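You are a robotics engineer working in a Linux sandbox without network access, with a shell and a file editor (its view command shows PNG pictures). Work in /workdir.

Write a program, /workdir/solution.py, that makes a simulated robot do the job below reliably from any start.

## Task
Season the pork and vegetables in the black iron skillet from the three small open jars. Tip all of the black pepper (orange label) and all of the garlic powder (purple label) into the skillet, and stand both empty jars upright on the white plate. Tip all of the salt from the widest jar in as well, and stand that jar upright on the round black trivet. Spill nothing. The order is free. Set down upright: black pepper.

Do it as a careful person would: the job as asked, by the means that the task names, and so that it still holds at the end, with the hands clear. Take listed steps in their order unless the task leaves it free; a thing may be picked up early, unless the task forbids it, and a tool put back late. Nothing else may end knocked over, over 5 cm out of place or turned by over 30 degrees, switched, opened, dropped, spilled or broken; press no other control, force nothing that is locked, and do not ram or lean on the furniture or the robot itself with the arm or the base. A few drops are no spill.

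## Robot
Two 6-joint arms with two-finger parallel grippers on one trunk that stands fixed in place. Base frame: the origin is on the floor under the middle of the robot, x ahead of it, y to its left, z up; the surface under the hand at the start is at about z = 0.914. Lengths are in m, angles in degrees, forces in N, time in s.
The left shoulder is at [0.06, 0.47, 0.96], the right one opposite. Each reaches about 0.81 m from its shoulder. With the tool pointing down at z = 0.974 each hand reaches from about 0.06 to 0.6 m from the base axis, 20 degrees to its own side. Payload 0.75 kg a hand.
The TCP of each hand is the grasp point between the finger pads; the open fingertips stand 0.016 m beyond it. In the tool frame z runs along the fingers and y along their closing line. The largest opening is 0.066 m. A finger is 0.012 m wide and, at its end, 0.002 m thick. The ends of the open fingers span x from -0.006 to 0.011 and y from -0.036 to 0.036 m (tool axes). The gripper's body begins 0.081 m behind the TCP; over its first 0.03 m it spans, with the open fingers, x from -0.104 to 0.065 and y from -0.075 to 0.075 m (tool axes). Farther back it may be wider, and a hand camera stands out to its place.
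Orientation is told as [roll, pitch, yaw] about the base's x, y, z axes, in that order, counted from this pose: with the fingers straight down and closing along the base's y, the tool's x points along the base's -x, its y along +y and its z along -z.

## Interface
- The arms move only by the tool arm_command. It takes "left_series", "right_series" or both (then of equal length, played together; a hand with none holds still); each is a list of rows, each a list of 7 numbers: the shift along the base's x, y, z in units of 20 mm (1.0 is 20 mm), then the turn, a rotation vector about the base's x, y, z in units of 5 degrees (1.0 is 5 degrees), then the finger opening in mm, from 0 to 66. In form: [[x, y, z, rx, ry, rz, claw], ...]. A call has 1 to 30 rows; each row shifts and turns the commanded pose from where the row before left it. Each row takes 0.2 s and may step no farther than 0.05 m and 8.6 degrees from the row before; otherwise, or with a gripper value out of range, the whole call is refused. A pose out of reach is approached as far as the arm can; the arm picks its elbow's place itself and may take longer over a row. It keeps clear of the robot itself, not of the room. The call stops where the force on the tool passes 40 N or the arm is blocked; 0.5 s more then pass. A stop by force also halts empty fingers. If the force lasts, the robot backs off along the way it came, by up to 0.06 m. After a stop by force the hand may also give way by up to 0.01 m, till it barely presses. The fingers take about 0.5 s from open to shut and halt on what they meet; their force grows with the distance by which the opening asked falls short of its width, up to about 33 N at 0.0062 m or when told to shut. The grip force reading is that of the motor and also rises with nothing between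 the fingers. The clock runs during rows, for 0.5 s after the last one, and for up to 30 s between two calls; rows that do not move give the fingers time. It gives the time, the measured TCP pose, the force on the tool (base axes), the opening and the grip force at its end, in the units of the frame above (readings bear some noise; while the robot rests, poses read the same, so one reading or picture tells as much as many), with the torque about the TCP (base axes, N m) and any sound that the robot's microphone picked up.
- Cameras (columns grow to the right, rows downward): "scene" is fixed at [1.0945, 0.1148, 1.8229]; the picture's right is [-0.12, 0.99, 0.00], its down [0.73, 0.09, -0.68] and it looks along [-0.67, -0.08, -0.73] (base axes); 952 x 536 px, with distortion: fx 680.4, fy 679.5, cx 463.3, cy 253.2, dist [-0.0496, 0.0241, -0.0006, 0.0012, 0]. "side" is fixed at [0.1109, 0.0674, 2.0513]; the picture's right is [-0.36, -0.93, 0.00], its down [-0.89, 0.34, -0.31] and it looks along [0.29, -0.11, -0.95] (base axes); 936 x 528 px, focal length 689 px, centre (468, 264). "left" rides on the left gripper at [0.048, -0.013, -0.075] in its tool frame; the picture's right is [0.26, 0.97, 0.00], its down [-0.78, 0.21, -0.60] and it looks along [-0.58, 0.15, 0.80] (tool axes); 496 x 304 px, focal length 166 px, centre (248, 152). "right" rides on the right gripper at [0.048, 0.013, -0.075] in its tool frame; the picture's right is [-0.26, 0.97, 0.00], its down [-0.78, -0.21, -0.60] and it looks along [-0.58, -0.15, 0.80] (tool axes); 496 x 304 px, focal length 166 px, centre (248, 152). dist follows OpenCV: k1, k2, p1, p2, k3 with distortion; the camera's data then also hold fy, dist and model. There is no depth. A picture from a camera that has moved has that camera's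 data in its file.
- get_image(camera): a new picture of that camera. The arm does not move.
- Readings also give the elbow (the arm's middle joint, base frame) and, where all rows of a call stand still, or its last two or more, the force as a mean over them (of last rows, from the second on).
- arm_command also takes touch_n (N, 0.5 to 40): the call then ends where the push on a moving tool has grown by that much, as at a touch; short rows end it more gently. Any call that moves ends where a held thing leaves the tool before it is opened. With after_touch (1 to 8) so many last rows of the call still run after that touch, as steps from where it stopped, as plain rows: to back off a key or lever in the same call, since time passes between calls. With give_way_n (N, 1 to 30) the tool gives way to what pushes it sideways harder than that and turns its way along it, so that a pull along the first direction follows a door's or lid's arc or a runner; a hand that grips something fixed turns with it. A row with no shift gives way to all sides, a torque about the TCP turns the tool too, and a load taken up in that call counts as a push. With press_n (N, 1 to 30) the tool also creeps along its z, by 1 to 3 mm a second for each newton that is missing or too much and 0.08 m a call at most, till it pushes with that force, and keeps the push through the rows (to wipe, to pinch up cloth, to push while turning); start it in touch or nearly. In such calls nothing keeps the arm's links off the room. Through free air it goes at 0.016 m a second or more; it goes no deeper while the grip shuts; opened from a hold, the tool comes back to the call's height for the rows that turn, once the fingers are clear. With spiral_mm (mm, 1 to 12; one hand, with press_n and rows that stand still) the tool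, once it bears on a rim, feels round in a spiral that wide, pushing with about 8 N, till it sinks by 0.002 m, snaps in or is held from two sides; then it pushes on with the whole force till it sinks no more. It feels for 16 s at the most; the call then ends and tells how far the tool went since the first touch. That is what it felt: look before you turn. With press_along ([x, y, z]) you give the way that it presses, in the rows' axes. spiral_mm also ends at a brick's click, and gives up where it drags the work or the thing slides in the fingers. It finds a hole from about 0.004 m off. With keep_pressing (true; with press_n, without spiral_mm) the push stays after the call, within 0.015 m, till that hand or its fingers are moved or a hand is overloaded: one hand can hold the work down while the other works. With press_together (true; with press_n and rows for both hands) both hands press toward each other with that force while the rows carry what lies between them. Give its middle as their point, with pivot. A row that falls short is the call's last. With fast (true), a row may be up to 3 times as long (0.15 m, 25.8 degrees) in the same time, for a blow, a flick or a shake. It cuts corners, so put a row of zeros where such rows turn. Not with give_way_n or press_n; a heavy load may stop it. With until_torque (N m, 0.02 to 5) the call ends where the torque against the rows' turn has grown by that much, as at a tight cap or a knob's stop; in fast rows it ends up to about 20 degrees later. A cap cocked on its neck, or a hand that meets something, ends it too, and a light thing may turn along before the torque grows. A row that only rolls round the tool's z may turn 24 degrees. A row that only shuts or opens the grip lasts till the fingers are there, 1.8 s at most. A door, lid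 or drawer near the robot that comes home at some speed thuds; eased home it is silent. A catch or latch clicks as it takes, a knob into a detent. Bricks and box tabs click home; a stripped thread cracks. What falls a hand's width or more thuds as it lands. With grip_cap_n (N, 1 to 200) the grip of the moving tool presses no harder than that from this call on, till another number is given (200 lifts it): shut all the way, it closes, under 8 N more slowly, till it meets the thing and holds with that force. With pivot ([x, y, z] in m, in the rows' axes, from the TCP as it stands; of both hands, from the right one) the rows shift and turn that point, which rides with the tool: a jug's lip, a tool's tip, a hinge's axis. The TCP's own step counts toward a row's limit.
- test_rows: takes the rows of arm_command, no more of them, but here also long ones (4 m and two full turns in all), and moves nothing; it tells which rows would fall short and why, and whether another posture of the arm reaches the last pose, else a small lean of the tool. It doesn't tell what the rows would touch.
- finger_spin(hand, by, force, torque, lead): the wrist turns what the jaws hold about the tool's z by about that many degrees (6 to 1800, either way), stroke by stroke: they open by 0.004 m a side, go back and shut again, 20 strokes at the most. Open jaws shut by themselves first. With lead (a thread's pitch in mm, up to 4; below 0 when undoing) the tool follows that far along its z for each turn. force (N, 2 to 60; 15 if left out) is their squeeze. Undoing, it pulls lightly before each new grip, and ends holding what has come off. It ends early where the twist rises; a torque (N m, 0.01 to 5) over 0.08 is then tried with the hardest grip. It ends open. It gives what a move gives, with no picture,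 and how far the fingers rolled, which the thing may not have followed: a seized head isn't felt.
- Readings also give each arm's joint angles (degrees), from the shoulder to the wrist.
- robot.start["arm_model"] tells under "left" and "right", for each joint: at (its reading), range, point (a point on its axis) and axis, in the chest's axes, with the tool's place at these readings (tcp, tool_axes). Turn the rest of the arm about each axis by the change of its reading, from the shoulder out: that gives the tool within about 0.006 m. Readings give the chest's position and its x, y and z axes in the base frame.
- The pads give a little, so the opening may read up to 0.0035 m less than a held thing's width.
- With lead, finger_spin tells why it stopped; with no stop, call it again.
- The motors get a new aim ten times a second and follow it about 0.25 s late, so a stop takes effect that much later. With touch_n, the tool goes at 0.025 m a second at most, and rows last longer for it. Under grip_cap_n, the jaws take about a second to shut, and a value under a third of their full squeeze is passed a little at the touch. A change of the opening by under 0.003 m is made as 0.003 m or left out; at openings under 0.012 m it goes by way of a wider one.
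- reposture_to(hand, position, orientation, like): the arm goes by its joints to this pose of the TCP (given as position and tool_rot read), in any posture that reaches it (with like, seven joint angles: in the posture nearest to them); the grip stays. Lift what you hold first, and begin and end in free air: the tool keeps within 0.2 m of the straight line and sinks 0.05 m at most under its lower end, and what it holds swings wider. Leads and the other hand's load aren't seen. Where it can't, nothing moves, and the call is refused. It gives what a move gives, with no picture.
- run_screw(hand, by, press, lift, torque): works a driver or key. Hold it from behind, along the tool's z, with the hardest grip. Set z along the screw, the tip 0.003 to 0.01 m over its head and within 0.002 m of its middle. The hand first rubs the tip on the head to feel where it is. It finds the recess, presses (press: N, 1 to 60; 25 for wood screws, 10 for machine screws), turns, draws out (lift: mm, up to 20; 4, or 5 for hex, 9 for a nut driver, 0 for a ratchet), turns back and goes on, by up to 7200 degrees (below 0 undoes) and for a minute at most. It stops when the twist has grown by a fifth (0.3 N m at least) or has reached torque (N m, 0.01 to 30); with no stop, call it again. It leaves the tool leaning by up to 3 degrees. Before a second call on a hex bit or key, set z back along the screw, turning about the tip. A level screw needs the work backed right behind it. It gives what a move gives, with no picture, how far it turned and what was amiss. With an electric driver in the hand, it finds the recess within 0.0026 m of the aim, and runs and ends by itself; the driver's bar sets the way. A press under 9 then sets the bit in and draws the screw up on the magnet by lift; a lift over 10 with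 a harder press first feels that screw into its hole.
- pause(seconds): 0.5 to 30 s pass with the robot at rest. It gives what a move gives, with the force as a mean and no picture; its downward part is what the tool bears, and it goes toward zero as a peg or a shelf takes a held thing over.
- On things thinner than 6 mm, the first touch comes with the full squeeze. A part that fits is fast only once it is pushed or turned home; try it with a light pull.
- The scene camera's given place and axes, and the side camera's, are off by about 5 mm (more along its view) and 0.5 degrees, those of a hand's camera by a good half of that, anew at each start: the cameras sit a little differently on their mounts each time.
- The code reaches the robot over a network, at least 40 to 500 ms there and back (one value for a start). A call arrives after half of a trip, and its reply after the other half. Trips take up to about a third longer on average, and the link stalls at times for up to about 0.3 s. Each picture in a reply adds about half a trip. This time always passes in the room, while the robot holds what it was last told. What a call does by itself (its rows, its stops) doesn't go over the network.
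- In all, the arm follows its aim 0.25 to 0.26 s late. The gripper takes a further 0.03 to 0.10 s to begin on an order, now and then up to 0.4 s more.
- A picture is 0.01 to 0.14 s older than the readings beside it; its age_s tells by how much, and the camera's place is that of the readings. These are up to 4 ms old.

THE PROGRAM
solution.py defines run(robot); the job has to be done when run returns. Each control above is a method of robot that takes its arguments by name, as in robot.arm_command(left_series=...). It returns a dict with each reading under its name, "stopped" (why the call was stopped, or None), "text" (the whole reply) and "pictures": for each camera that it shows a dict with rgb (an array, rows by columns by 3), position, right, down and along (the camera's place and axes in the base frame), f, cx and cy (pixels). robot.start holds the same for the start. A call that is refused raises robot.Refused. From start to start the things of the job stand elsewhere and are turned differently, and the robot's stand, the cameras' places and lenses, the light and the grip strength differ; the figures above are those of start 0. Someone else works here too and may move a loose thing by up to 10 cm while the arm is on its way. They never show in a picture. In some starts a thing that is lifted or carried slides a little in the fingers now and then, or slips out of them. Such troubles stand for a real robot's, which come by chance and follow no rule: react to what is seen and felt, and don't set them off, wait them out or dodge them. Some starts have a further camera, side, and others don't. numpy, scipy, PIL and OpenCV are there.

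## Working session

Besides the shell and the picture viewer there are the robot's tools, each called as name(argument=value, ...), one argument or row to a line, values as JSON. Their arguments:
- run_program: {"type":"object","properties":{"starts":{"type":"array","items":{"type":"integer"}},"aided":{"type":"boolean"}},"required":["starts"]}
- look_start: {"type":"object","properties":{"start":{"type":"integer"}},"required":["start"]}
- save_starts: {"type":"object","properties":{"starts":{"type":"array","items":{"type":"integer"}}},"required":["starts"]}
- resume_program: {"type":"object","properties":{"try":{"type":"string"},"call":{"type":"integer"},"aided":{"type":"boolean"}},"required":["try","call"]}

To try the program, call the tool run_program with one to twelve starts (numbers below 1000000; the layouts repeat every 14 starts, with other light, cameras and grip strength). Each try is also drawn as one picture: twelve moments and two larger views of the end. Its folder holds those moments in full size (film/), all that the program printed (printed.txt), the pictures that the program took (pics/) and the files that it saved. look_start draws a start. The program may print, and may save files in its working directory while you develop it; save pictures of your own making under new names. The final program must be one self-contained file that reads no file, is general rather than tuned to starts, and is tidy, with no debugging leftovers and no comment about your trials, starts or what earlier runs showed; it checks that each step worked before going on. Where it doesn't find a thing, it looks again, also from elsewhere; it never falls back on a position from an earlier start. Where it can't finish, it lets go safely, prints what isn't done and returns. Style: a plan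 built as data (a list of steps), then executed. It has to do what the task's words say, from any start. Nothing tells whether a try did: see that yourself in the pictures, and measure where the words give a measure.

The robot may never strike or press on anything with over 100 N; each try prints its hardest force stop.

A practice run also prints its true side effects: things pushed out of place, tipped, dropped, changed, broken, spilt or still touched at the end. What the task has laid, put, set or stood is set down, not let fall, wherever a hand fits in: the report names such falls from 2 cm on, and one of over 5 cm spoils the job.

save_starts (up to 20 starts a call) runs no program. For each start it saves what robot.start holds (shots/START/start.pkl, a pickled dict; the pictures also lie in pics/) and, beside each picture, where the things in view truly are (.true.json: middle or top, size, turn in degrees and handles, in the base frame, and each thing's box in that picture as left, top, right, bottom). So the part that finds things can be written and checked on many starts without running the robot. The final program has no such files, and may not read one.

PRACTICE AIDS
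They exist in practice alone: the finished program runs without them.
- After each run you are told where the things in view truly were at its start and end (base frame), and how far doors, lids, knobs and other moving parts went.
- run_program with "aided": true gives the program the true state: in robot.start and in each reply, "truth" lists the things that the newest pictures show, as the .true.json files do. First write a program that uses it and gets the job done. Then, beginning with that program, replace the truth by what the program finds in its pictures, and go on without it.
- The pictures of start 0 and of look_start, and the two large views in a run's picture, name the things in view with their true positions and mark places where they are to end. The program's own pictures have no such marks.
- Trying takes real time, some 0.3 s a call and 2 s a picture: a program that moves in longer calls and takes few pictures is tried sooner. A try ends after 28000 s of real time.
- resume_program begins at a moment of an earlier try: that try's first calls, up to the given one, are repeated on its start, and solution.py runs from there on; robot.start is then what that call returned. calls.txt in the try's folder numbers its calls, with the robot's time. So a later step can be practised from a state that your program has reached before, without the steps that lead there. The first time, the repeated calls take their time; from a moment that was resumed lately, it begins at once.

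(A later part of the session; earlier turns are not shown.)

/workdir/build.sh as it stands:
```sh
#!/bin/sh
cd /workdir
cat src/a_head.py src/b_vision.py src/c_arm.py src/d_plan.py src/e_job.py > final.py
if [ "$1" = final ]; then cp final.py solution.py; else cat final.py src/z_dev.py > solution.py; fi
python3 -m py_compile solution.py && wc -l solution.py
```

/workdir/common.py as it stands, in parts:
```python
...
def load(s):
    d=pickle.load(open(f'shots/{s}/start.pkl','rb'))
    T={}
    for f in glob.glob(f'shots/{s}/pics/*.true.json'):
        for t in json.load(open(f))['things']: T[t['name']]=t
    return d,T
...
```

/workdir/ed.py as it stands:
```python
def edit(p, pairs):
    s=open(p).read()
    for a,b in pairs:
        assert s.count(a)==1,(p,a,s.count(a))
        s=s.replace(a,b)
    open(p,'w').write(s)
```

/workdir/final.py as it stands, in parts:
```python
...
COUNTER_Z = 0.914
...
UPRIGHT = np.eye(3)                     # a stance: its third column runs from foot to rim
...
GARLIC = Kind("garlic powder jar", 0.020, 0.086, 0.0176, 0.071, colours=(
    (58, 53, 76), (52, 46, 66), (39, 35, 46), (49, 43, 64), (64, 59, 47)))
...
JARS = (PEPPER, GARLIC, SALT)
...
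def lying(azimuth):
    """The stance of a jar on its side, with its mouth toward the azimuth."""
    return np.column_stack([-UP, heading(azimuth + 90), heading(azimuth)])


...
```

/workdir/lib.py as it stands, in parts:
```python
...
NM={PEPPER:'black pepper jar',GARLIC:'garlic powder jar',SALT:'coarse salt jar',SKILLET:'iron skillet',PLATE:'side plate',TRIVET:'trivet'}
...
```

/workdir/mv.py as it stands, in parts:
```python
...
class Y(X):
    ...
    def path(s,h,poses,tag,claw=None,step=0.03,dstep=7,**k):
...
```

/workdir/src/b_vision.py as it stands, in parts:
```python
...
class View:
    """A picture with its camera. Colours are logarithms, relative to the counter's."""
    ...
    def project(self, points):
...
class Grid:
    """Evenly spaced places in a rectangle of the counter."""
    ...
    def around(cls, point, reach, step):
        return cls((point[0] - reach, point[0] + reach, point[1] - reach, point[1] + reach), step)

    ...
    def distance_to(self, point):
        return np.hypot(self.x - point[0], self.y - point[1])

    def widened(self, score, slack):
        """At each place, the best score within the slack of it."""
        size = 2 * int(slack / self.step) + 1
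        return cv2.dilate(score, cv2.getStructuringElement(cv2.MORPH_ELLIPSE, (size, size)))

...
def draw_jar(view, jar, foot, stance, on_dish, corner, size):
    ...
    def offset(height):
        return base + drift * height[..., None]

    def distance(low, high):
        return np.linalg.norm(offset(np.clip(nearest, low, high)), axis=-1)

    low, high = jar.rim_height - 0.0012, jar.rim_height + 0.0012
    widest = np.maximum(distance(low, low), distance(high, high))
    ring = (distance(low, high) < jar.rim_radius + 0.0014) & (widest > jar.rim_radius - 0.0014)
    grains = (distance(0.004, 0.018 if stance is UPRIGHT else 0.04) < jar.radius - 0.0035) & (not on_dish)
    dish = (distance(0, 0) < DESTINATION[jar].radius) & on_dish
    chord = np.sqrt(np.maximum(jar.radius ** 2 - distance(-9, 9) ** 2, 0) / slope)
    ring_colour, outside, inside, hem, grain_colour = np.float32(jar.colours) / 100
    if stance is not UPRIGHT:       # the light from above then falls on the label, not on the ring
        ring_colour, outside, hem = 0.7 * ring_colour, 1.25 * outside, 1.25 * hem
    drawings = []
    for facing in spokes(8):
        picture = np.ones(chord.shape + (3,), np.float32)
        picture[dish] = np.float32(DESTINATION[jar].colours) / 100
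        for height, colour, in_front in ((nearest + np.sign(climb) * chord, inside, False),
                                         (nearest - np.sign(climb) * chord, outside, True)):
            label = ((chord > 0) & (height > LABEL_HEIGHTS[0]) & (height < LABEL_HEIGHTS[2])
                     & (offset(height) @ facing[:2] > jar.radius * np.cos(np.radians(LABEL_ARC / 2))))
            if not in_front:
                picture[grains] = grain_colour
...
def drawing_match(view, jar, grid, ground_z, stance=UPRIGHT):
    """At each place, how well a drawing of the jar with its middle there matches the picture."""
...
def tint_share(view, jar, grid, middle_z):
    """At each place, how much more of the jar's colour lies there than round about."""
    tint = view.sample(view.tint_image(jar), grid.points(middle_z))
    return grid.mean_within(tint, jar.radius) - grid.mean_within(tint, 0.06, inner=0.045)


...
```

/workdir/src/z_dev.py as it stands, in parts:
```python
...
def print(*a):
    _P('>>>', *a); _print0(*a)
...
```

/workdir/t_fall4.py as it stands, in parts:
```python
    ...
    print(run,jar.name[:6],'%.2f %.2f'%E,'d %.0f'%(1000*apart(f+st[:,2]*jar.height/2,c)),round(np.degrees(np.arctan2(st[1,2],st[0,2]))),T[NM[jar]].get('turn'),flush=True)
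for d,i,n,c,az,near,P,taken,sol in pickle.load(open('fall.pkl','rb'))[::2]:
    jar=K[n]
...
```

```bash
cd /workdir && grep -n ">>>" runs/019_start11/out.txt; awk '/slipped out/{f=NR} {a[NR]=$0} END{for(i=f-28;i<f+50;i++) print substr(a[i],1,190)}' runs/019_start11/out.txt
```

```text
9:>>> test: shifted black pepper jar [ 0.0131 -0.0854  0.    ]
14:>>> take, black pepper jar: the black pepper jar is not where it was
45:>>> test: shifted skillet [-0.0006  0.0466  0.    ]
50:>>> tip, black pepper jar: the skillet is not where it was
119:>>> test: shifted garlic powder jar [-0.0764 -0.0009  0.    ]
123:>>> take, garlic powder jar: the garlic powder jar is not where it was
150:>>> take, garlic powder jar: the garlic powder jar slipped out of the fingers
177:>>> take, garlic powder jar: the goal is out of the left arm's reach
183:>>> take, garlic powder jar: the goal is out of the left arm's reach
189:>>> take, garlic powder jar: the goal is out of the left arm's reach
195:>>> take, garlic powder jar: the goal is out of the left arm's reach
201:>>> take, garlic powder jar: the goal is out of the left arm's reach
207:>>> take, garlic powder jar: the goal is out of the left arm's reach
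213:>>> take, garlic powder jar: the goal is out of the left arm's reach
217:>>> test: shifted salt jar [-0.0422 -0.0106  0.    ]
223:>>> take, salt jar: the salt jar is not where it was
256:>>> test: shifted skillet [-0.0459 -0.0341  0.    ]
262:>>> tip, salt jar: the skillet is not where it was
295:>>> test: shifted trivet [ 0.0433 -0.0536  0.    ]
301:>>> stand, salt jar: the trivet is not where it was
367:>>> Not done: the garlic powder jar is not emptied; the garlic powder jar does not stand on the plate
82 take/face/hover/need_unmoved/update_map/fixed_views pic side
>>> take, garlic powder jar: the garlic powder jar is not where it was
83 retrieve/park/follow t188.3 l 30 d [-124.6  216.4   62.8] at [0.3901 0.3957 1.1415] F [13.6, -3.2, 7.4] w 0.0659 
84 retrieve/park/follow t192.4 l 18 d [-89.9  73.9  22.4] at [0.3001 0.4713 1.1683] F [11.5, -1.7, 7.6] w 0.0659 
85 retrieve/fixed_views pic scene
86 retrieve/fixed_views pic side
87 take/_need/need/update_map/fixed_views pic scene
88 take/_need/need/update_map/fixed_views pic side
89 take/face/hover/swing/follow t229.6 l 30 d [ 207.  -153.6  -54.2] at [0.4998 0.3217 1.1131] F [-15.2, 3.8, -7.6] w 0.0659 
90 take/face/hover/swing/follow t234.8 l 23 d [  79.2 -139.8  -46. ] at [0.5797 0.1819 1.0647] F [-9.3, 5.2, -1.2] w 0.0659 
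91 take/face/hover/need_unmoved/update_map/fixed_views pic scene
92 take/face/hover/need_unmoved/update_map/fixed_views pic side
93 take/face/hover/look pic left
      locate garlic powder jar [0.6002 0.141  0.914 ] err [ 1. -4.  0.]
      fit garlic powder jar s0.56 shift [1.3 2.5 4. ] err [ 2.5 -1.5  4. ]
94 take/close_on/move/follow t243.7 l 5 d [-18.1   4.3 -29.3] at [0.5653 0.1842 1.017 ] F [20.5, -8.6, 1.9] w 0.0659 
95 take/close_on/sight/look pic left
      fit garlic powder jar s0.81 shift [-0.8  3.   1.7] err [1.7 1.5 5.7]
96 take/close_on/move/follow t245.3 l 2 d [ 16.  -11.3 -24.6] at [0.5746 0.1758 1.0081] F [-15.0, 7.8, -1.1] w 0.0659 
97 take/close_on/move/follow t246.1 l 1 d [ 1.2  1.1 -3. ] at [0.577  0.1755 1.006 ] F [-17.1, 7.4, -4.3] w 0.0659 
98 take/close_on/sight/look pic left
      fit garlic powder jar s0.79 shift [ 0.4  0.3 -1. ] err [2.1 1.8 4.8]
99 take/close_on/move/follow t248.8 l 8 d [ 25.  -31.  -48.7] at [0.602  0.1463 0.9568] F [-17.1, 10.2, -1.2] w 0.0659 
100 take/close_on/sight/look pic left
      fit garlic powder jar s0.87 shift [-0.8  1.4 -1.7] err [1.3 3.1 3. ]
101 take/close_on/set_claw t251.0 l 5 d [0. 0. 0.] at [0.6025 0.1448 0.9571] F [-18.7, 8.6, 0.3] w 0.037 
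102 take/rise/move/follow t254.1 l 12 d [ -2.7   4.6 112.5] at [0.6009 0.1461 1.0403] F [-15.3, 7.1, -6.7] w 0.0 stopped in row 10 (left hand): the held thing left the tool; the commanded po
      TRUE garlic powder jar [0.567, 0.184, 0.934] tilt 90
>>> take, garlic powder jar: the garlic powder jar slipped out of the fingers
103 recover/set_claw t255.7 l 3 d [0. 0. 0.] at [0.6012 0.1465 1.0404] F [-12.8, 6.7, -6.7] w 0.0659 
104 recover/rise/move/follow t257.1 l 4 d [-7.7  4.3 52.5] at [0.5974 0.1487 1.0755] F [0.4, -0.7, -7.4] w 0.0659 
105 retrieve/park/follow t263.6 l 30 d [-140.7  219.2   54.2] at [0.4596 0.3655 1.15  ] F [16.3, -3.9, 8.6] w 0.0659 
106 retrieve/park/follow t269.0 l 24 d [-160.7  100.9   15.2] at [0.2968 0.4695 1.1737] F [10.6, -1.5, 8.8] w 0.0659 
107 retrieve/fixed_views pic scene
108 retrieve/fixed_views pic side
109 take/_need/need/update_map/fixed_views pic scene
110 take/_need/need/update_map/fixed_views pic side
111 take/_need/need/fixed_views pic scene
112 take/_need/need/fixed_views pic side
      locate garlic powder jar None err None
113 take/_need/need/swing/follow t304.6 l 30 d [  63.8 -116.6  -12.4] at [0.3582 0.3522 1.1591] F [9.5, -5.6, 9.4] w 0.0659 
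114 take/_need/need/swing/follow t309.0 l 19 d [ -3.4 -87.6  10. ] at [0.3546 0.2646 1.167 ] F [8.5, -8.3, 9.5] w 0.0659 
115 take/_need/need/look pic left
      locate garlic powder jar None err None
116 take/_need/need/swing/follow t315.8 l 14 d [ 64.4 204.5   3. ] at [0.4194 0.4677 1.171 ] F [10.9, -2.8, 6.7] w 0.0659 
117 take/_need/need/look pic left
      locate garlic powder jar None err None
118 take/_need/need/swing/follow t321.7 l 14 d [168.9   0.3 -10.2] at [0.5834 0.47   1.1612] F [-17.7, 1.0, -11.3] w 0.0659 
119 take/_need/need/look pic left
      locate garlic powder jar None err None
120 take/_need/need/swing/follow t327.3 l 14 d [-104.3 -296.5   28.1] at [0.4854 0.1714 1.1782] F [3.5, -2.8, 0.1] w 0.0659 
121 take/_need/need/look pic left
      locate garlic powder jar [ 0.702 -0.224  0.914] err [ 135. -408.    5.]
122 take/_need/need/park/follow t338.3 l 30 d [-86.5 230.2 -23.7] at [0.4007 0.402  1.1649] F [13.5, -3.7, 8.2] w 0.0659 
123 take/_need/need/park/follow t343.1 l 21 d [-100.3   66.1   -7.8] at [0.3006 0.4712 1.1612] F [10.2, -1.3, 7.9] w 0.0659 
>>> take, garlic powder jar: the goal is out of the left arm's reach
124 retrieve/fixed_views pic scene
125 retrieve/fixed_views pic side
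126 take/_need/need/update_map/fixed_views pic scene
127 take/_need/need/update_map/fixed_views pic side
      locate garlic powder jar None err None
>>> take, garlic powder jar: the goal is out of the left arm's reach
128 retrieve/fixed_views pic scene
129 retrieve/fixed_views pic side
130 take/_need/need/update_map/fixed_views pic scene
131 take/_need/need/update_map/fixed_views pic side
      locate garlic powder jar None err None
>>> take, garlic powder jar: the goal is out of the left arm's reach
132 retrieve/fixed_views pic scene
133 retrieve/fixed_views pic side
134 take/_need/need/update_map/fixed_views pic scene
135 take/_need/need/update_map/fixed_views pic side
      locate garlic powder jar None err None
>>> take, garlic powder jar: the goal is out of the left arm's reach
136 retrieve/fixed_views pic scene
137 retrieve/fixed_views pic side
138 take/_need/need/update_map/fixed_views pic scene
139 take/_need/need/update_map/fixed_views pic side
```

View /workdir/runs/019_start11/film.png

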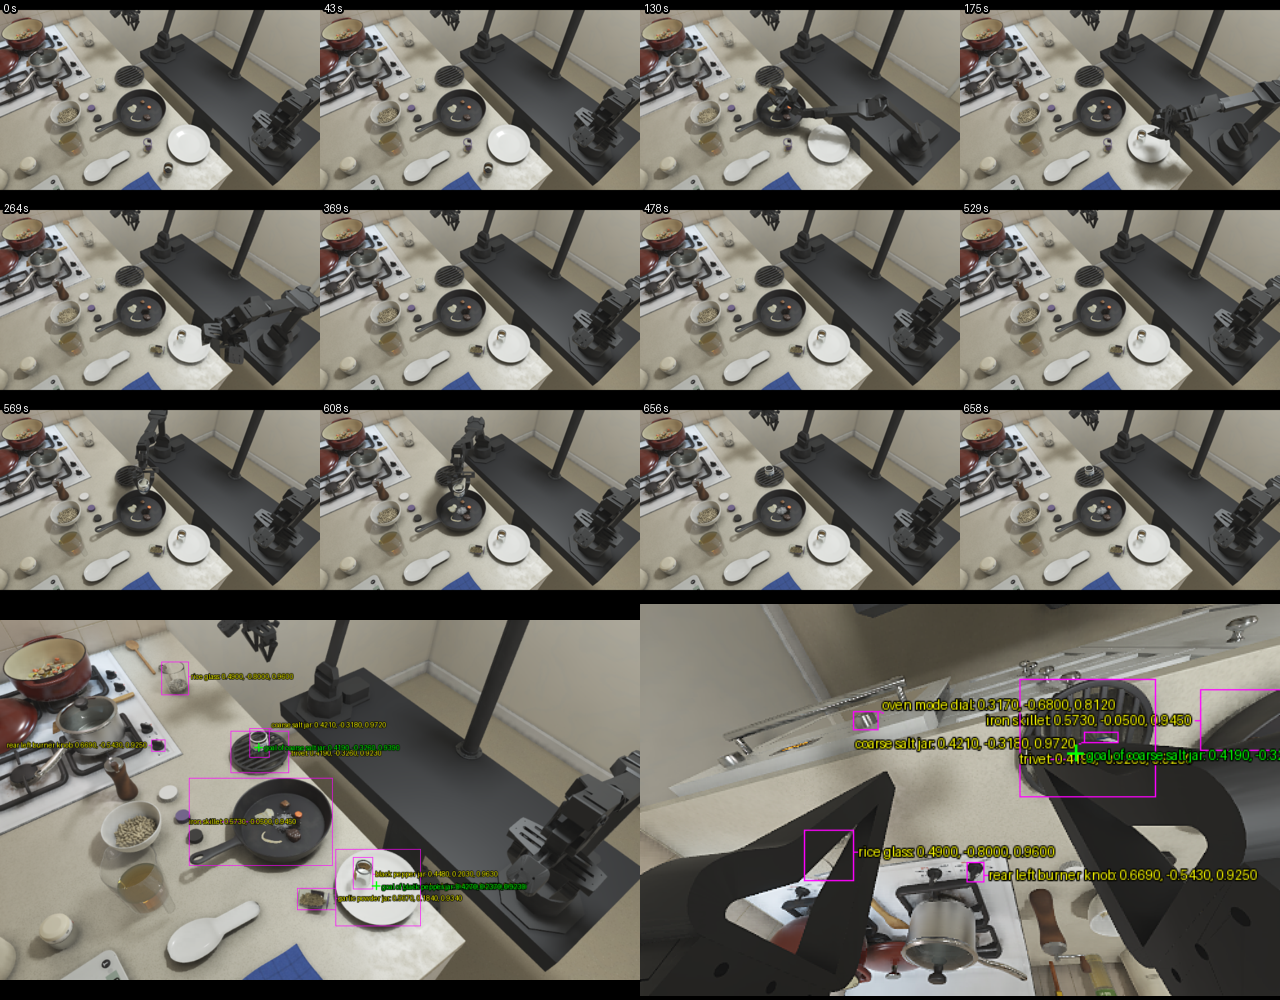

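```bash
cd /workdir && cat lib.py && cat > t_f11.py <<'EOF'
from lib import *
L=pickle.load(open('runs/019_start11/log.pkl','rb'))
vs=[View(L[107][1]['pictures']['scene']),View(L[108][1]['pictures']['side'])]
p=np.array([0.567,0.184,0.934])
tiles=[]
for v in vs:
    c=v.project(p).astype(int); im=v.rgb[c[1]-40:c[1]+40,c[0]-50:c[0]+50].astype(np.uint8)
    tiles.append(cv2.resize(im,None,fx=6,fy=6,interpolation=cv2.INTER_CUBIC))
cv2.imwrite('/tmp/f11.png',np.hstack(tiles)[...,::-1])
jar=GARLIC
grid = Grid.around(np.array([0.6012,0.1465]), 0.15, 0.002)
tint = np.max([tint_share(view, jar, grid, COUNTER_Z + jar.radius) for view in vs], axis=0)
near=grid.distance_to(p)<0.02
print('tint',tint[near].max())
for az in range(0,360,20):
    sc=[grid.widened(drawing_match(v,jar,grid,COUNTER_Z,lying(az)),0.006) for v in vs]
    print(az,[round(float(s[near].max()),2) for s in sc], np.mean(sc,axis=0)[~(grid.distance_to(p)<0.05)].max().round(2))
for t in L[107][1]['truth']:
    if 'garlic' in t['name']: print(t)
EOF
python3 t_f11.py
```

```text
from common import *
import os,sys,time
exec(open('final.py').read())
NM={PEPPER:'black pepper jar',GARLIC:'garlic powder jar',SALT:'coarse salt jar',SKILLET:'iron skillet',PLATE:'side plate',TRIVET:'trivet'}
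DISHES=(SKILLET,PLATE,TRIVET)
def LOG(d): return pickle.load(open(glob.glob(f'runs/{d}/log.pkl')[0],'rb'))
def pic(L,i): return list(L[i][1]['pictures'].values())[0]
def gray(a,k=100,o=128): return np.repeat(np.clip(a*k+o,0,255).astype(np.uint8)[...,None],3,2)
class Fake:
    def __init__(s,start): s.start=start
    def get_image(s,camera): return s.rep
def tfoot(k,T):
    t=T[NM[k]]; return np.array([t['centre'][0]-(0.0625 if k is SKILLET else 0),t['centre'][1],t['foot_top_z'][0]])
def replay(pats,tags):
    """yields run, index, tag, arm, truth, reply for hand pictures with such tags"""
    for d in sorted(sum([glob.glob(f'runs/{a}*') for a in pats],[])):
        L=pickle.load(open(d+'/log.pkl','rb')); f=Fake(L[0][1]); A={h:Arm(f,h) for h in('left','right')}; T={}; last=L[0][1]
        for i,(t,r) in enumerate(L):
            for x in r.get('truth',[]): T[x['name']]=x
            if 'left_position' in r: last=r
            elif t.endswith('look'):
                h=list(r['pictures'])[0]; a=A[h]; a.reading=last; f.rep=r
                if t in tags: yield d[5:].replace('_start','_'),i,t,a,T,r
                elif t=='take/confirm/sight/look': a.look()
def near_jar(a,T): return min(JARS,key=lambda k:np.linalg.norm(tfoot(k,T)+UP*0.04-a.position()-0.04*a.axes()[:,2]))
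tint 0.018497536
0 [0.23, 0.2] 0.4
20 [0.26, 0.16] 0.33
40 [0.33, 0.17] 0.29
60 [0.3, 0.2] 0.31
80 [0.25, 0.21] 0.39
100 [0.22, 0.23] 0.37
120 [0.24, 0.27] 0.28
140 [0.29, 0.34] 0.3
160 [0.26, 0.22] 0.27
180 [0.3, 0.19] 0.28
200 [0.25, 0.21] 0.25
220 [0.25, 0.18] 0.24
240 [0.24, 0.19] 0.23
260 [0.25, 0.2] 0.27
280 [0.21, 0.18] 0.23
300 [0.19, 0.18] 0.27
320 [0.21, 0.23] 0.31
340 [0.21, 0.22] 0.35
{'name': 'garlic powder jar', 'centre': [0.567, 0.184, 0.934], 'size': [0.04, 0.04, 0.086], 'yaw': -135.0, 'tilt': 90, 'foot_top_z': [0.909, 0.959]}
```

View /tmp/f11.png

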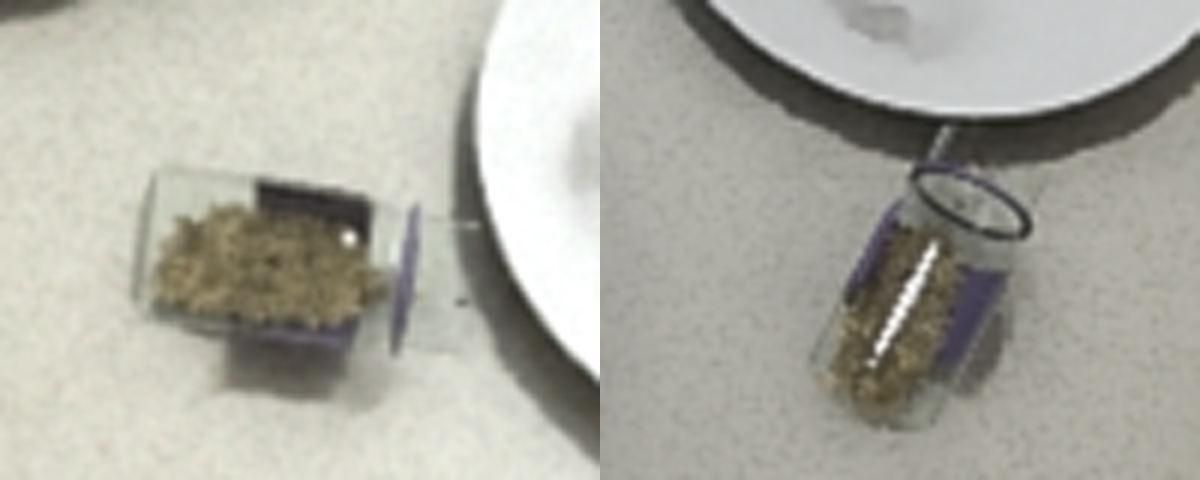

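```bash
cd /workdir && for d in runs/0*; do if [ -f $d/out.txt ]; then n=$(grep -c "slipped out\|has slid" $d/out.txt); if [ $n -gt 0 ]; then echo "$d $(grep -B3 "slipped out\|has slid" $d/out.txt | grep "TRUE\|>>>" | cut -c1-90 | tr -s ' ' | tr '\n' '|')"; fi; fi; done; ls runs | cut -c1-3 | uniq -c | tr '\n' ' '; ls *.py | tr '\n' ' '; grep -l "tilt 90\|tilt 8[0-9]\|tilt 9[0-9]" runs/*/out.txt; du -sh runs; df -h /workdir | tail -1
```

```text
runs/007_start1  TRUE coarse salt jar [0.528, -0.022, 1.03] tilt 4|>>> tip salt jar: the salt jar slipped out of the fingers|
runs/007_start3  TRUE coarse salt jar [0.654, -0.348, 0.954] tilt 0|>>> take salt jar: the salt jar slipped out of the fingers|
runs/007_start8  TRUE coarse salt jar [0.54, -0.16, 0.954] tilt 0|>>> take salt jar: the salt jar slipped out of the fingers|
runs/008_start1  TRUE black pepper jar [0.686, 0.405, 0.957] tilt 0|>>> take, black pepper jar: the black pepper jar slipped out of the fingers|
runs/010_start142  TRUE garlic powder jar [0.622, 0.323, 0.934] tilt 90|>>> take, garlic powder jar: the garlic powder jar slipped out of the fingers|
runs/010_start480011  TRUE coarse salt jar [0.627, -0.227, 0.954] tilt 0|>>> take, salt jar: the salt jar slipped out of the fingers|
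runs/012_start12  TRUE garlic powder jar [0.571, 0.263, 0.934] tilt 90| TRUE garlic powder jar [0.568, 0.267, 0.934] tilt 90|>>> retrieve the garlic powder jar slipped out of the fingers|
runs/015_start13 >>> take, salt jar: the salt jar has slid in the fingers|
runs/016_start0 >>> take, garlic powder jar: the garlic powder jar has slid in the fingers|>>> take, black pepper jar: the black pepper jar has slid in the fingers|>>> take, salt jar: the salt jar has slid in the fingers|
runs/016_start13 >>> take, garlic powder jar: the garlic powder jar has slid in the fingers|>>> take, black pepper jar: the black pepper jar has slid in the fingers|>>> take, salt jar: the salt jar has slid in the fingers|
runs/016_start7 >>> take, garlic powder jar: the garlic powder jar has slid in the fingers|>>> take, black pepper jar: the black pepper jar has slid in the fingers|>>> take, salt jar: the salt jar has slid in the fingers|
runs/017_start1  TRUE black pepper jar [0.679, 0.398, 0.957] tilt 0|>>> take, black pepper jar: the black pepper jar slipped out of the fingers|
runs/017_start11 >>> take, garlic powder jar: the garlic powder jar has slid in the fingers|
runs/018_start8  TRUE black pepper jar [0.598, 0.287, 0.957] tilt 0| TRUE black pepper jar [0.616, 0.366, 0.934] tilt 90|>>> take, black pepper jar: the black pepper jar slipped out of the fingers|
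runs/018_start9  TRUE coarse salt jar [0.621, -0.263, 0.954] tilt 1|>>> take, salt jar: the salt jar slipped out of the fingers|
runs/019_start11  TRUE garlic powder jar [0.567, 0.184, 0.934] tilt 90|>>> take, garlic powder jar: the garlic powder jar slipped out of the fingers|
      1 003       2 004       1 005       1 006       6 007       8 008       4 009      10 010       1 011       4 012       3 013       1 014       4 015       3 016       8 017       8 018       5 019 an2.py col.py common.py crop_held.py crops.py ed.py ev1.py ev2.py ev3.py exp1.py exp2.py exp3.py explib.py final.py fing.py geo.py hc.py kin.py lib.py mont.py mv.py ov.py sh.py simplan.py solution.py summ.py t_az.py t_chk.py t_col.py t_dish.py t_ev.py t_ev2.py t_f11.py t_fall.py t_fall2.py t_fall3.py t_fall4.py t_fall5.py t_fing.py t_fing2.py t_fit.py t_hz.py t_map.py t_moved.py t_occ.py t_on.py t_ring.py t_salt.py t_sd.py t_sk.py t_slide.py t_tip.py t_um.py t_v.py t_wg.py unwrap.py runs/007_start1/out.txt
runs/010_start142/out.txt
runs/012_start0/out.txt
runs/012_start11/out.txt
runs/012_start12/out.txt
runs/012_start2/out.txt
runs/015_start12/out.txt
runs/015_start13/out.txt
runs/015_start2/out.txt
runs/015_start5/out.txt
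runs/018_start8/out.txt
runs/019_start11/out.txt
9.3G	runs
/dev/vda        252G   11G   71G  14% /
```

```bash
cd /workdir && cat t_fall5.py; echo ------; cat src/x_lay.py | head -60; cat common.py | head -30
```

```text
import sys,re
from lib import *
exec(open('final.py').read().replace("    if evidence < max(0.42, standing + 0.05):","    global E; E=(evidence,standing)\n    if 0:"))
NM={PEPPER:'black pepper jar',GARLIC:'garlic powder jar',SALT:'coarse salt jar',SKILLET:'iron skillet',PLATE:'side plate',TRIVET:'trivet'}
for d in sorted(glob.glob('runs/010*'))[int(sys.argv[1])::2]:
    L=pickle.load(open(d+'/log.pkl','rb')); o=d[9:]
    for which in (0,-1):
        I=[i for i,(t,r) in enumerate(L) if t.endswith('fixed_views')]
        idx=I[:2] if which==0 else I[-2:]
        T={}
        for _,r in L[:idx[-1]+1]:
            for x in r.get('truth',[]): T[x['name']]=x
        V=[View(pic(L,i)) for i in idx]
        for jar in (PEPPER,GARLIC):
            c=np.array(T[NM[jar]]['centre'])
            locate_fallen(V,jar,{k:np.array(T[NM[k]]['centre'])-([0.0625,0,0] if k is SKILLET else 0) for k in NM},c); o+=' | %.2f %.2f'%E
    print(o,flush=True)
------

# ---- experiment: lay jars down and pick them up again
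_CASE = {}
_lf0 = locate_fallen
USE_TRUTH = True
def locate_fallen(views, jar, near, *a):
    c = np.array(_TR[_NM[jar]]['centre']); st = lying(_CASE['az'])
    _LOG[-1][1]['case'] = (jar.name, c, _CASE['az'], np.array(near), _TR[_NM[jar]].get('tilt'))
    if USE_TRUTH:
        return at_height(c, COUNTER_Z + jar.radius) - st[:, 2] * jar.height / 2, st
    f = _lf0(views, jar, near, *a)
    _P('      fallen', jar.name, 'true', c, round(_CASE['az']), None if f is None else (f[0] + f[1][:, 2] * jar.height / 2, np.degrees(np.arctan2(f[1][1, 2], f[1][0, 2])).round()))
    return f
def _lay(job, arm, jar, origin, rng):
    best = None
    for _ in range(60):
        az = arm.bearing(origin) + rng.uniform(-50, 50)
        foot = at_height(origin, COUNTER_Z + jar.radius) + rng.uniform(-0.025, 0.025, 3) * [1, 1, 0]
        st = lying(az + 180)
        body = np.array([[*(foot + st[:, 2] * h), jar.radius] for h in (0.01, 0.04, 0.075)])
        if crowding(body, job.places) > 0.8: continue
        hz = best_grip(arm, jar, foot, job.places, st)[0]
        if best is None or hz < best[0]: best = (hz, az, foot, st)
        if hz < 1.5: break
    hz, az, foot, st = best
    pitch = 90 - np.degrees(np.arcsin(-arm.jar_axis[2]))
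    pose = pose_at(np.zeros(3), az, pitch, 0); pose = moved(pose, foot - axes_of(pose) @ arm.jar_foot)
    above = at_height(pose, CARRY_Z)
    arm.sense = np.sign(az - arm.bearing(foot))
    job.swing(arm, within_reach(arm, pose_at(above, arm.bearing(above) + arm.sense * 25, 90 - pitch, arm.sense * 180)))
    arm.move(within_reach(arm, pose_at(above, az, pitch + 20, 0)), moved(pose, UP * 0.04) + [0, 0, 0, 0, 8, 0], speed=0.08)
    job.set_down(arm, pose + [0, 0, 0, 0, 2, 0])
    job.rise(arm)
    _CASE['az'] = az + 180
    _P('>>> laid', jar.name, 'hazard %.2f' % hz, 'slew %.0f' % (az - arm.bearing(foot)), _TR[_NM[jar]])
def _run0(robot):
    job = Job(robot); job.plan(); rng = np.random.default_rng(int(abs(robot.start['pictures']['scene']['position'][0]) * 1e4))
    for jar in JARS:
        arm = job.hands[jar]; origin = job.places[jar]
        try:
            job.take(jar)
            for trial in range(2):
                _lay(job, arm, jar, origin, rng)
                for attempt in range(3):
                    try:
                        job.retrieve(jar); break
                    except Setback as s:
                        print('retrieve', s); job.recover(arm)
                _print0(jar.name, 'held', arm.jar is jar, arm.width(), _TR[_NM[jar]].get('tilt'))
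                if arm.jar is None: break
            job.origins[jar] = origin
            job.put_back(jar)
        except Setback as s:
            print('failed', s); job.recover(arm)
        job.withdraw(jar)
import pickle,json,glob,numpy as np,cv2
from mont import mont
def load(s):
    d=pickle.load(open(f'shots/{s}/start.pkl','rb'))
    T={}
    for f in glob.glob(f'shots/{s}/pics/*.true.json'):
        for t in json.load(open(f))['things']: T[t['name']]=t
    return d,T
def proj(c,P):
    P=np.asarray(P,float)-np.asarray(c['position'])
    x,y,z=P@np.asarray(c['right']),P@np.asarray(c['down']),P@np.asarray(c['along'])
    x,y=x/z,y/z
    if 'dist' in c:
        k1,k2,p1,p2,k3=c['dist']; r=x*x+y*y; k=1+k1*r+k2*r*r+k3*r**3
        x,y=x*k+2*p1*x*y+p2*(r+2*x*x),y*k+p1*(r+2*y*y)+2*p2*x*y
    return np.stack([c['cx']+c['f']*x,c['cy']+c.get('fy',c['f'])*y],-1)
np.set_printoptions(precision=4,suppress=True,linewidth=200)
def circ(c,r,z,n=90):
    a=np.linspace(0,2*np.pi,n,endpoint=False)
    return np.stack([c[0]+r*np.cos(a),c[1]+r*np.sin(a),np.full(n,z)],1)
def draw(im,c,P,col,sc=1,closed=True):
    z=(P-np.asarray(c['position']))@np.asarray(c['along'])
    uv=(proj(c,P)+0.5)*sc-0.5
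    for (u,v),zz in zip(uv,z):
        if zz>0.01 and abs(u)<5000 and abs(v)<5000: cv2.circle(im,(int(round(u)),int(round(v))),0 if sc<3 else 1,col,-1)
def loadlog(d):
    L=pickle.load(open(d+'/log.pkl','rb')); T={}
    for tag,r in L:
        for t in r.get('truth',[]): T.setdefault(t['name'],t)
    return L,T
```

```bash
cd /workdir && cat > mk_fall.py <<'EOF'
from lib import *
cases=[]
for d in sorted(glob.glob('runs/01[0-9]*')):
    if not os.path.exists(d+'/out.txt') or 'tilt 90' not in open(d+'/out.txt').read() and 'tilt 89' not in open(d+'/out.txt').read(): continue
    L=pickle.load(open(d+'/log.pkl','rb')); T={}; seen=[]; T0={x['name']:x for x in L[0][1].get('truth',[])}
    for i,(t,r) in enumerate(L):
        for x in r.get('truth',[]): T[x['name']]=x
        if 'retrieve' in t and t.endswith('fixed_views') and 'scene' in r['pictures'] and 'update' not in t:
            pics={'scene':r['pictures']['scene']}
            if 'side' in L[i+1][1].get('pictures',{}):
                pics['side']=L[i+1][1]['pictures']['side']
                for x in L[i+1][1].get('truth',[]): T[x['name']]=x
            for k in JARS:
                x=T[NM[k]]
                if x.get('tilt',0)>80 and not any(np.linalg.norm(np.subtract(x['centre'],s))<0.004 for s in seen):
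                    seen.append(x['centre'])
                    cases.append(dict(run=d[5:],i=i,jar=k.name,centre=np.array(x['centre']),pics=pics,first={n:L[0][1]['pictures'][n] for n in pics},T=dict(T),T0=T0))
pickle.dump(cases,open('fall.pkl','wb'))
tiles=[]
for n,c in enumerate(cases):
    print(n,c['run'],c['i'],c['jar'],c['centre'],list(c['pics']))
    for nm in ('scene','side'):
        if nm not in c['pics']: tiles.append(np.zeros((192,192,3),np.uint8)); continue
        v=View(c['pics'][nm]); p=v.project(c['centre']).astype(int)
        im=cv2.resize(v.rgb[p[1]-32:p[1]+32,p[0]-32:p[0]+32].astype(np.uint8),None,fx=3,fy=3,interpolation=cv2.INTER_CUBIC)
        cv2.putText(im,str(n),(2,14),0,0.5,(255,0,0),1); tiles.append(im)
while len(tiles)%8: tiles.append(np.zeros((192,192,3),np.uint8))
cv2.imwrite('/tmp/fall.png',np.vstack([np.hstack(tiles[i:i+8]) for i in range(0,len(tiles),8)])[...,::-1])
EOF
python3 mk_fall.py
```

```text
0 012_start0 38 black pepper jar [0.528 0.298 0.934] ['scene', 'side']
1 012_start0 70 black pepper jar [0.541 0.345 0.934] ['scene', 'side']
2 012_start0 134 garlic powder jar [0.481 0.187 0.933] ['scene', 'side']
3 012_start0 163 garlic powder jar [0.468 0.209 0.933] ['scene', 'side']
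4 012_start0 227 salt jar [ 0.497 -0.317  0.94 ] ['scene', 'side']
5 012_start11 43 black pepper jar [0.56  0.311 0.933] ['scene', 'side']
6 012_start11 76 black pepper jar [0.582 0.295 0.934] ['scene', 'side']
7 012_start11 149 garlic powder jar [0.564 0.152 0.933] ['scene', 'side']
8 012_start11 175 garlic powder jar [0.579 0.157 0.933] ['scene', 'side']
9 012_start11 244 salt jar [ 0.574 -0.319  0.941] ['scene', 'side']
10 012_start12 38 black pepper jar [0.568 0.419 0.933] ['scene', 'side']
11 012_start12 69 black pepper jar [0.535 0.44  0.934] ['scene', 'side']
12 012_start12 141 garlic powder jar [0.578 0.283 0.933] ['scene', 'side']
13 012_start12 164 garlic powder jar [0.569 0.267 0.934] ['scene', 'side']
14 012_start12 242 salt jar [ 0.575 -0.154  0.941] ['scene', 'side']
15 012_start2 37 black pepper jar [0.611 0.409 0.933] ['scene', 'side']
16 012_start2 68 black pepper jar [0.602 0.482 0.933] ['scene', 'side']
17 012_start2 136 garlic powder jar [0.642 0.283 0.934] ['scene', 'side']
18 012_start2 166 garlic powder jar [0.647 0.293 0.934] ['scene', 'side']
19 012_start2 241 salt jar [ 0.643 -0.317  0.941] ['scene', 'side']
20 015_start12 21 garlic powder jar [0.536 0.215 0.934] ['scene', 'side']
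21 015_start12 50 garlic powder jar [0.544 0.234 0.934] ['scene', 'side']
22 015_start12 180 black pepper jar [0.54  0.425 0.934] ['scene', 'side']
23 015_start13 19 garlic powder jar [0.485 0.282 0.934] ['scene', 'side']
24 015_start13 72 black pepper jar [0.457 0.424 0.934] ['scene', 'side']
25 015_start2 87 black pepper jar [0.583 0.481 0.934] ['scene', 'side']
26 015_start5 19 black pepper jar [0.561 0.395 0.934] ['scene', 'side']
27 018_start8 25 black pepper jar [0.608 0.36  0.934] ['scene']
28 019_start11 107 garlic powder jar [0.567 0.184 0.934] ['scene', 'side']
```

View /tmp/fall.png

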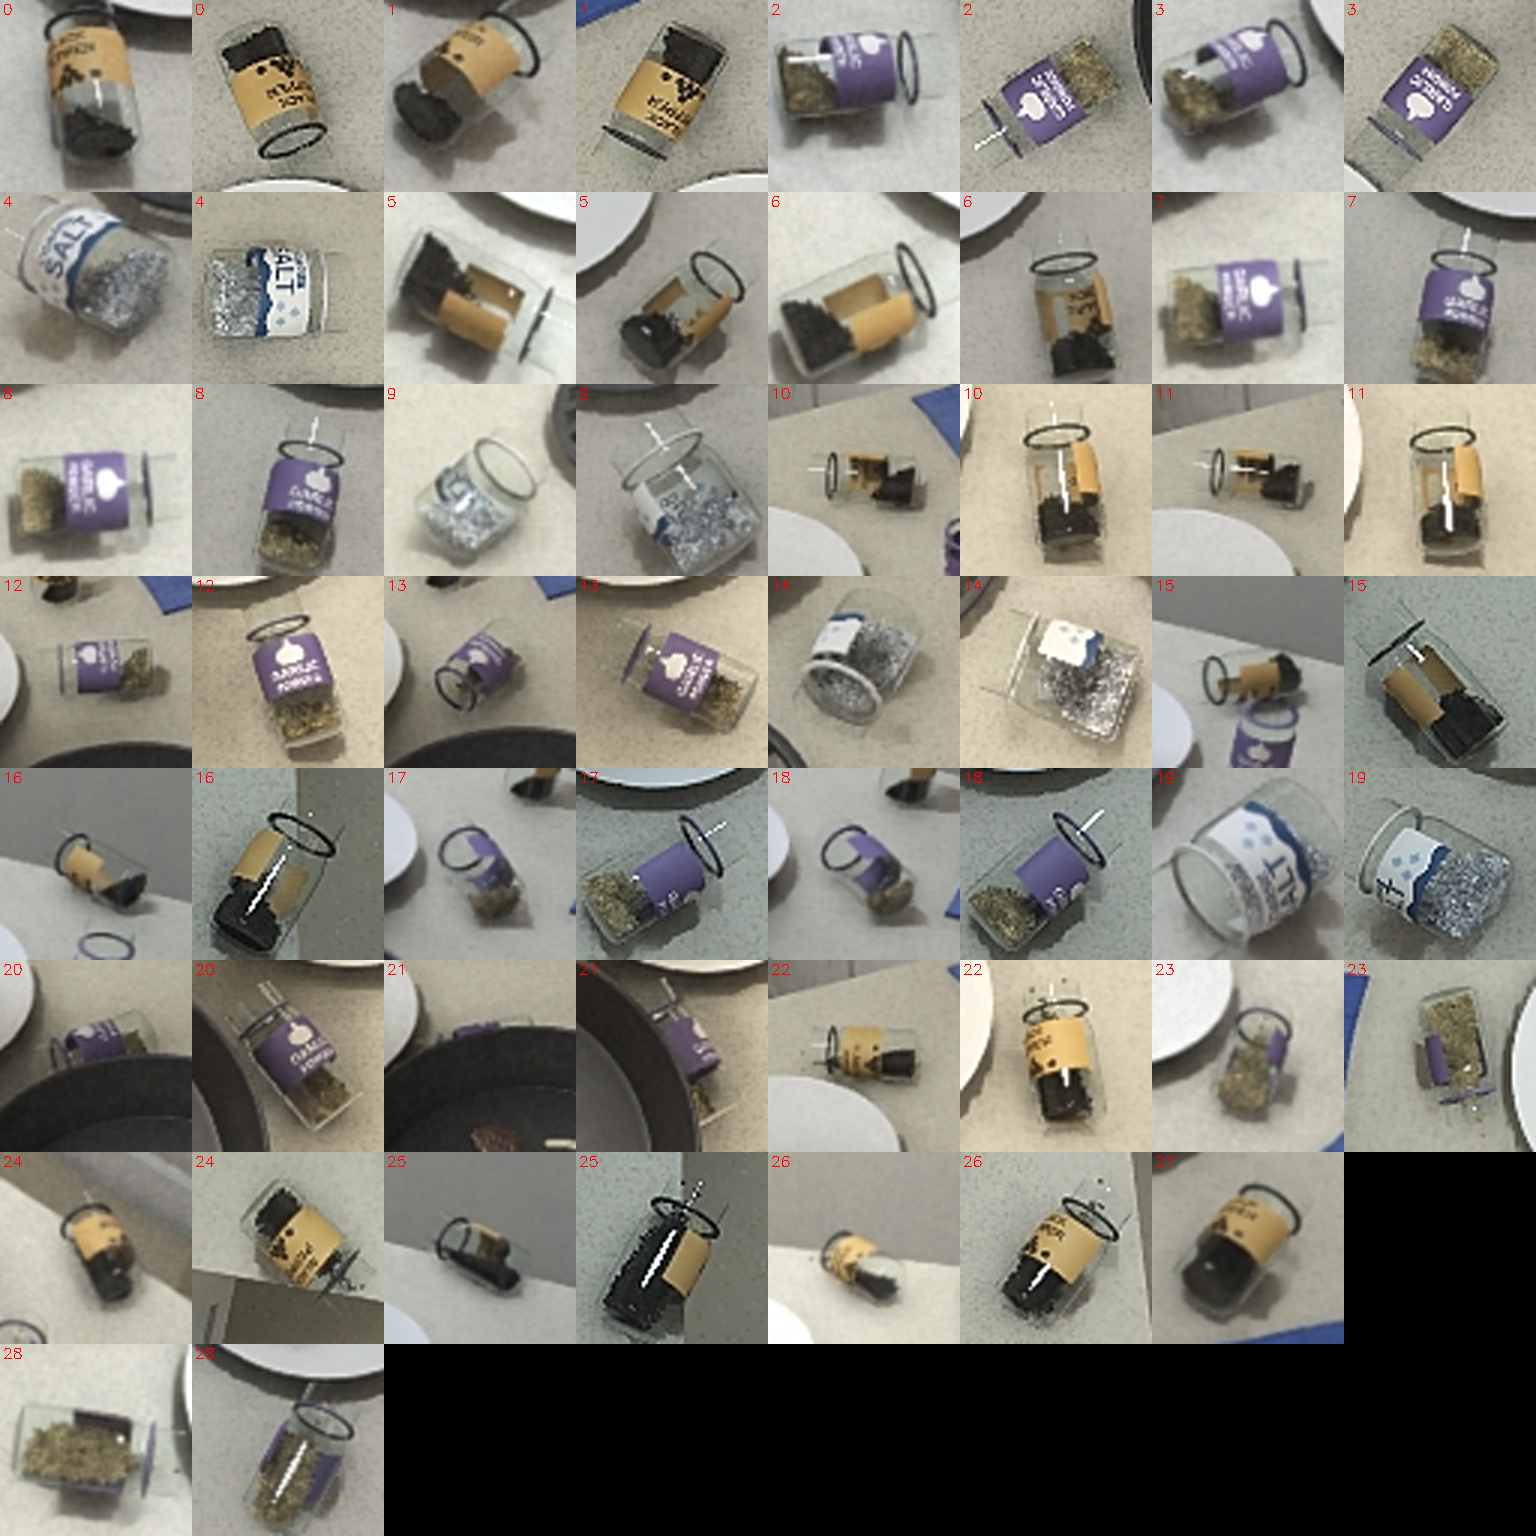

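```bash
cd /workdir && cat > /tmp/e2.py <<'EOF'
import sys; sys.path.insert(0,'/workdir')
from ed import edit
edit('/workdir/src/b_vision.py',[
("""    def distance(low, high):
        return np.linalg.norm(offset(np.clip(nearest, low, high)), axis=-1)
""",
"""    def distance(low, high, sag=0.0):
        \"\"\"How close each ray comes to that stretch of the axis, or of a line beneath a lying one.\"\"\"
        height = np.clip(nearest + sag * drift[..., 0] / slope, low, high)
        return np.linalg.norm(offset(height) - (sag, 0), axis=-1)
"""),
("""    grains = (distance(0.004, 0.018 if stance is UPRIGHT else 0.04) < jar.radius - 0.0035) & (not on_dish)
""",
"""    grains = (distance(0.004, 0.018) < jar.radius - 0.0035) & (not on_dish)
"""),
("""        ring_colour, outside, hem = 0.7 * ring_colour, 1.25 * outside, 1.25 * hem
""",
"""        ring_colour, outside, hem = 0.7 * ring_colour, 1.25 * outside, 1.25 * hem
        grains = distance(0.004, GL, sag=GS) < GR
""")])
EOF
python3 /tmp/e2.py && ./build.sh && cat > t_fall6.py <<'EOF'
from lib import *
C=pickle.load(open('fall.pkl','rb')); K={k.name:k for k in JARS}
def ev(c):
    jar=K[c['jar']]; vs=[View(p) for p in c['pics'].values()]
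    grid=Grid.around(c['centre'],0.024,0.002); best=(0,0)
    for az in range(0,360,15):
        sc=[grid.widened(drawing_match(v,jar,grid,COUNTER_Z,lying(az)),0.006) for v in vs]
        m=np.mean(sc,axis=0); best=max(best,(float(m.max()),az))
    return best
for GL,GS,GR in eval(sys.argv[1]):
    r=[ev(C[i]) for i in (20,22,23,24,25,26,27,28,2,5,10)]
    print(GL,GS,GR,' '.join('%.2f@%d'%x for x in r),flush=True)
EOF
(python3 t_fall6.py "[(0.04,0,0.0165),(0.06,0.005,0.012),(0.06,0.003,0.014)]" & python3 t_fall6.py "[(0.055,0.005,0.014),(0.065,0.007,0.012),(0.06,0.007,0.015)]"; wait)
```

```text
1317 solution.pyTraceback (most recent call last):
Traceback (most recent call last):
  File "/workdir/t_fall6.py", line 11, in <module>
    r=[ev(C[i]) for i in (20,22,23,24,25,26,27,28,2,5,10)]
       ~~^^^^^^
  File "/workdir/t_fall6.py", line 7, in ev
    sc=[grid.widened(drawing_match(v,jar,grid,COUNTER_Z,lying(az)),0.006) for v in vs]
                     ~~~~~~~~~~~~~^^^^^^^^^^^^^^^^^^^^^^^^^^^^^^^^
  File "<string>", line 304, in drawing_match
  File "<string>", line 255, in draw_jar
NameError: name 'GL' is not defined
  File "/workdir/t_fall6.py", line 11, in <module>
    r=[ev(C[i]) for i in (20,22,23,24,25,26,27,28,2,5,10)]
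       ~~^^^^^^
  File "/workdir/t_fall6.py", line 7, in ev
    sc=[grid.widened(drawing_match(v,jar,grid,COUNTER_Z,lying(az)),0.006) for v in vs]
                     ~~~~~~~~~~~~~^^^^^^^^^^^^^^^^^^^^^^^^^^^^^^^^
  File "<string>", line 304, in drawing_match
  File "<string>", line 255, in draw_jar
NameError: name 'GL' is not defined
```

```bash
cd /workdir && sed -i 's/^    r=\[ev/    import lib; lib.GL,lib.GS,lib.GR=GL,GS,GR\n    r=[ev/' t_fall6.py && (python3 t_fall6.py "[(0.04,0,0.0165),(0.06,0.005,0.012),(0.06,0.003,0.014)]" & python3 t_fall6.py "[(0.055,0.005,0.014),(0.065,0.007,0.012),(0.06,0.007,0.015)]"; wait)
```

```text
0.055 0.005 0.014 0.48@180 0.62@150 0.42@120 0.58@150 0.56@150 0.46@135 0.60@135 0.37@135 0.49@105 0.57@120 0.54@150
0.04 0 0.0165 0.45@180 0.56@150 0.41@120 0.55@150 0.48@150 0.44@135 0.60@135 0.35@135 0.51@105 0.57@120 0.54@150
0.065 0.007 0.012 0.47@180 0.62@150 0.41@120 0.62@150 0.57@150 0.47@135 0.60@315 0.38@135 0.45@105 0.50@120 0.50@150
0.06 0.005 0.012 0.47@180 0.62@150 0.41@120 0.60@150 0.57@150 0.45@135 0.58@135 0.38@135 0.46@105 0.53@120 0.49@150
0.06 0.007 0.015 0.49@180 0.61@150 0.43@120 0.58@150 0.57@150 0.48@135 0.61@135 0.38@135 0.48@105 0.56@120 0.55@150
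0.06 0.003 0.014 0.47@180 0.61@150 0.41@120 0.59@150 0.56@150 0.44@135 0.60@135 0.37@135 0.48@105 0.56@120 0.52@150
```

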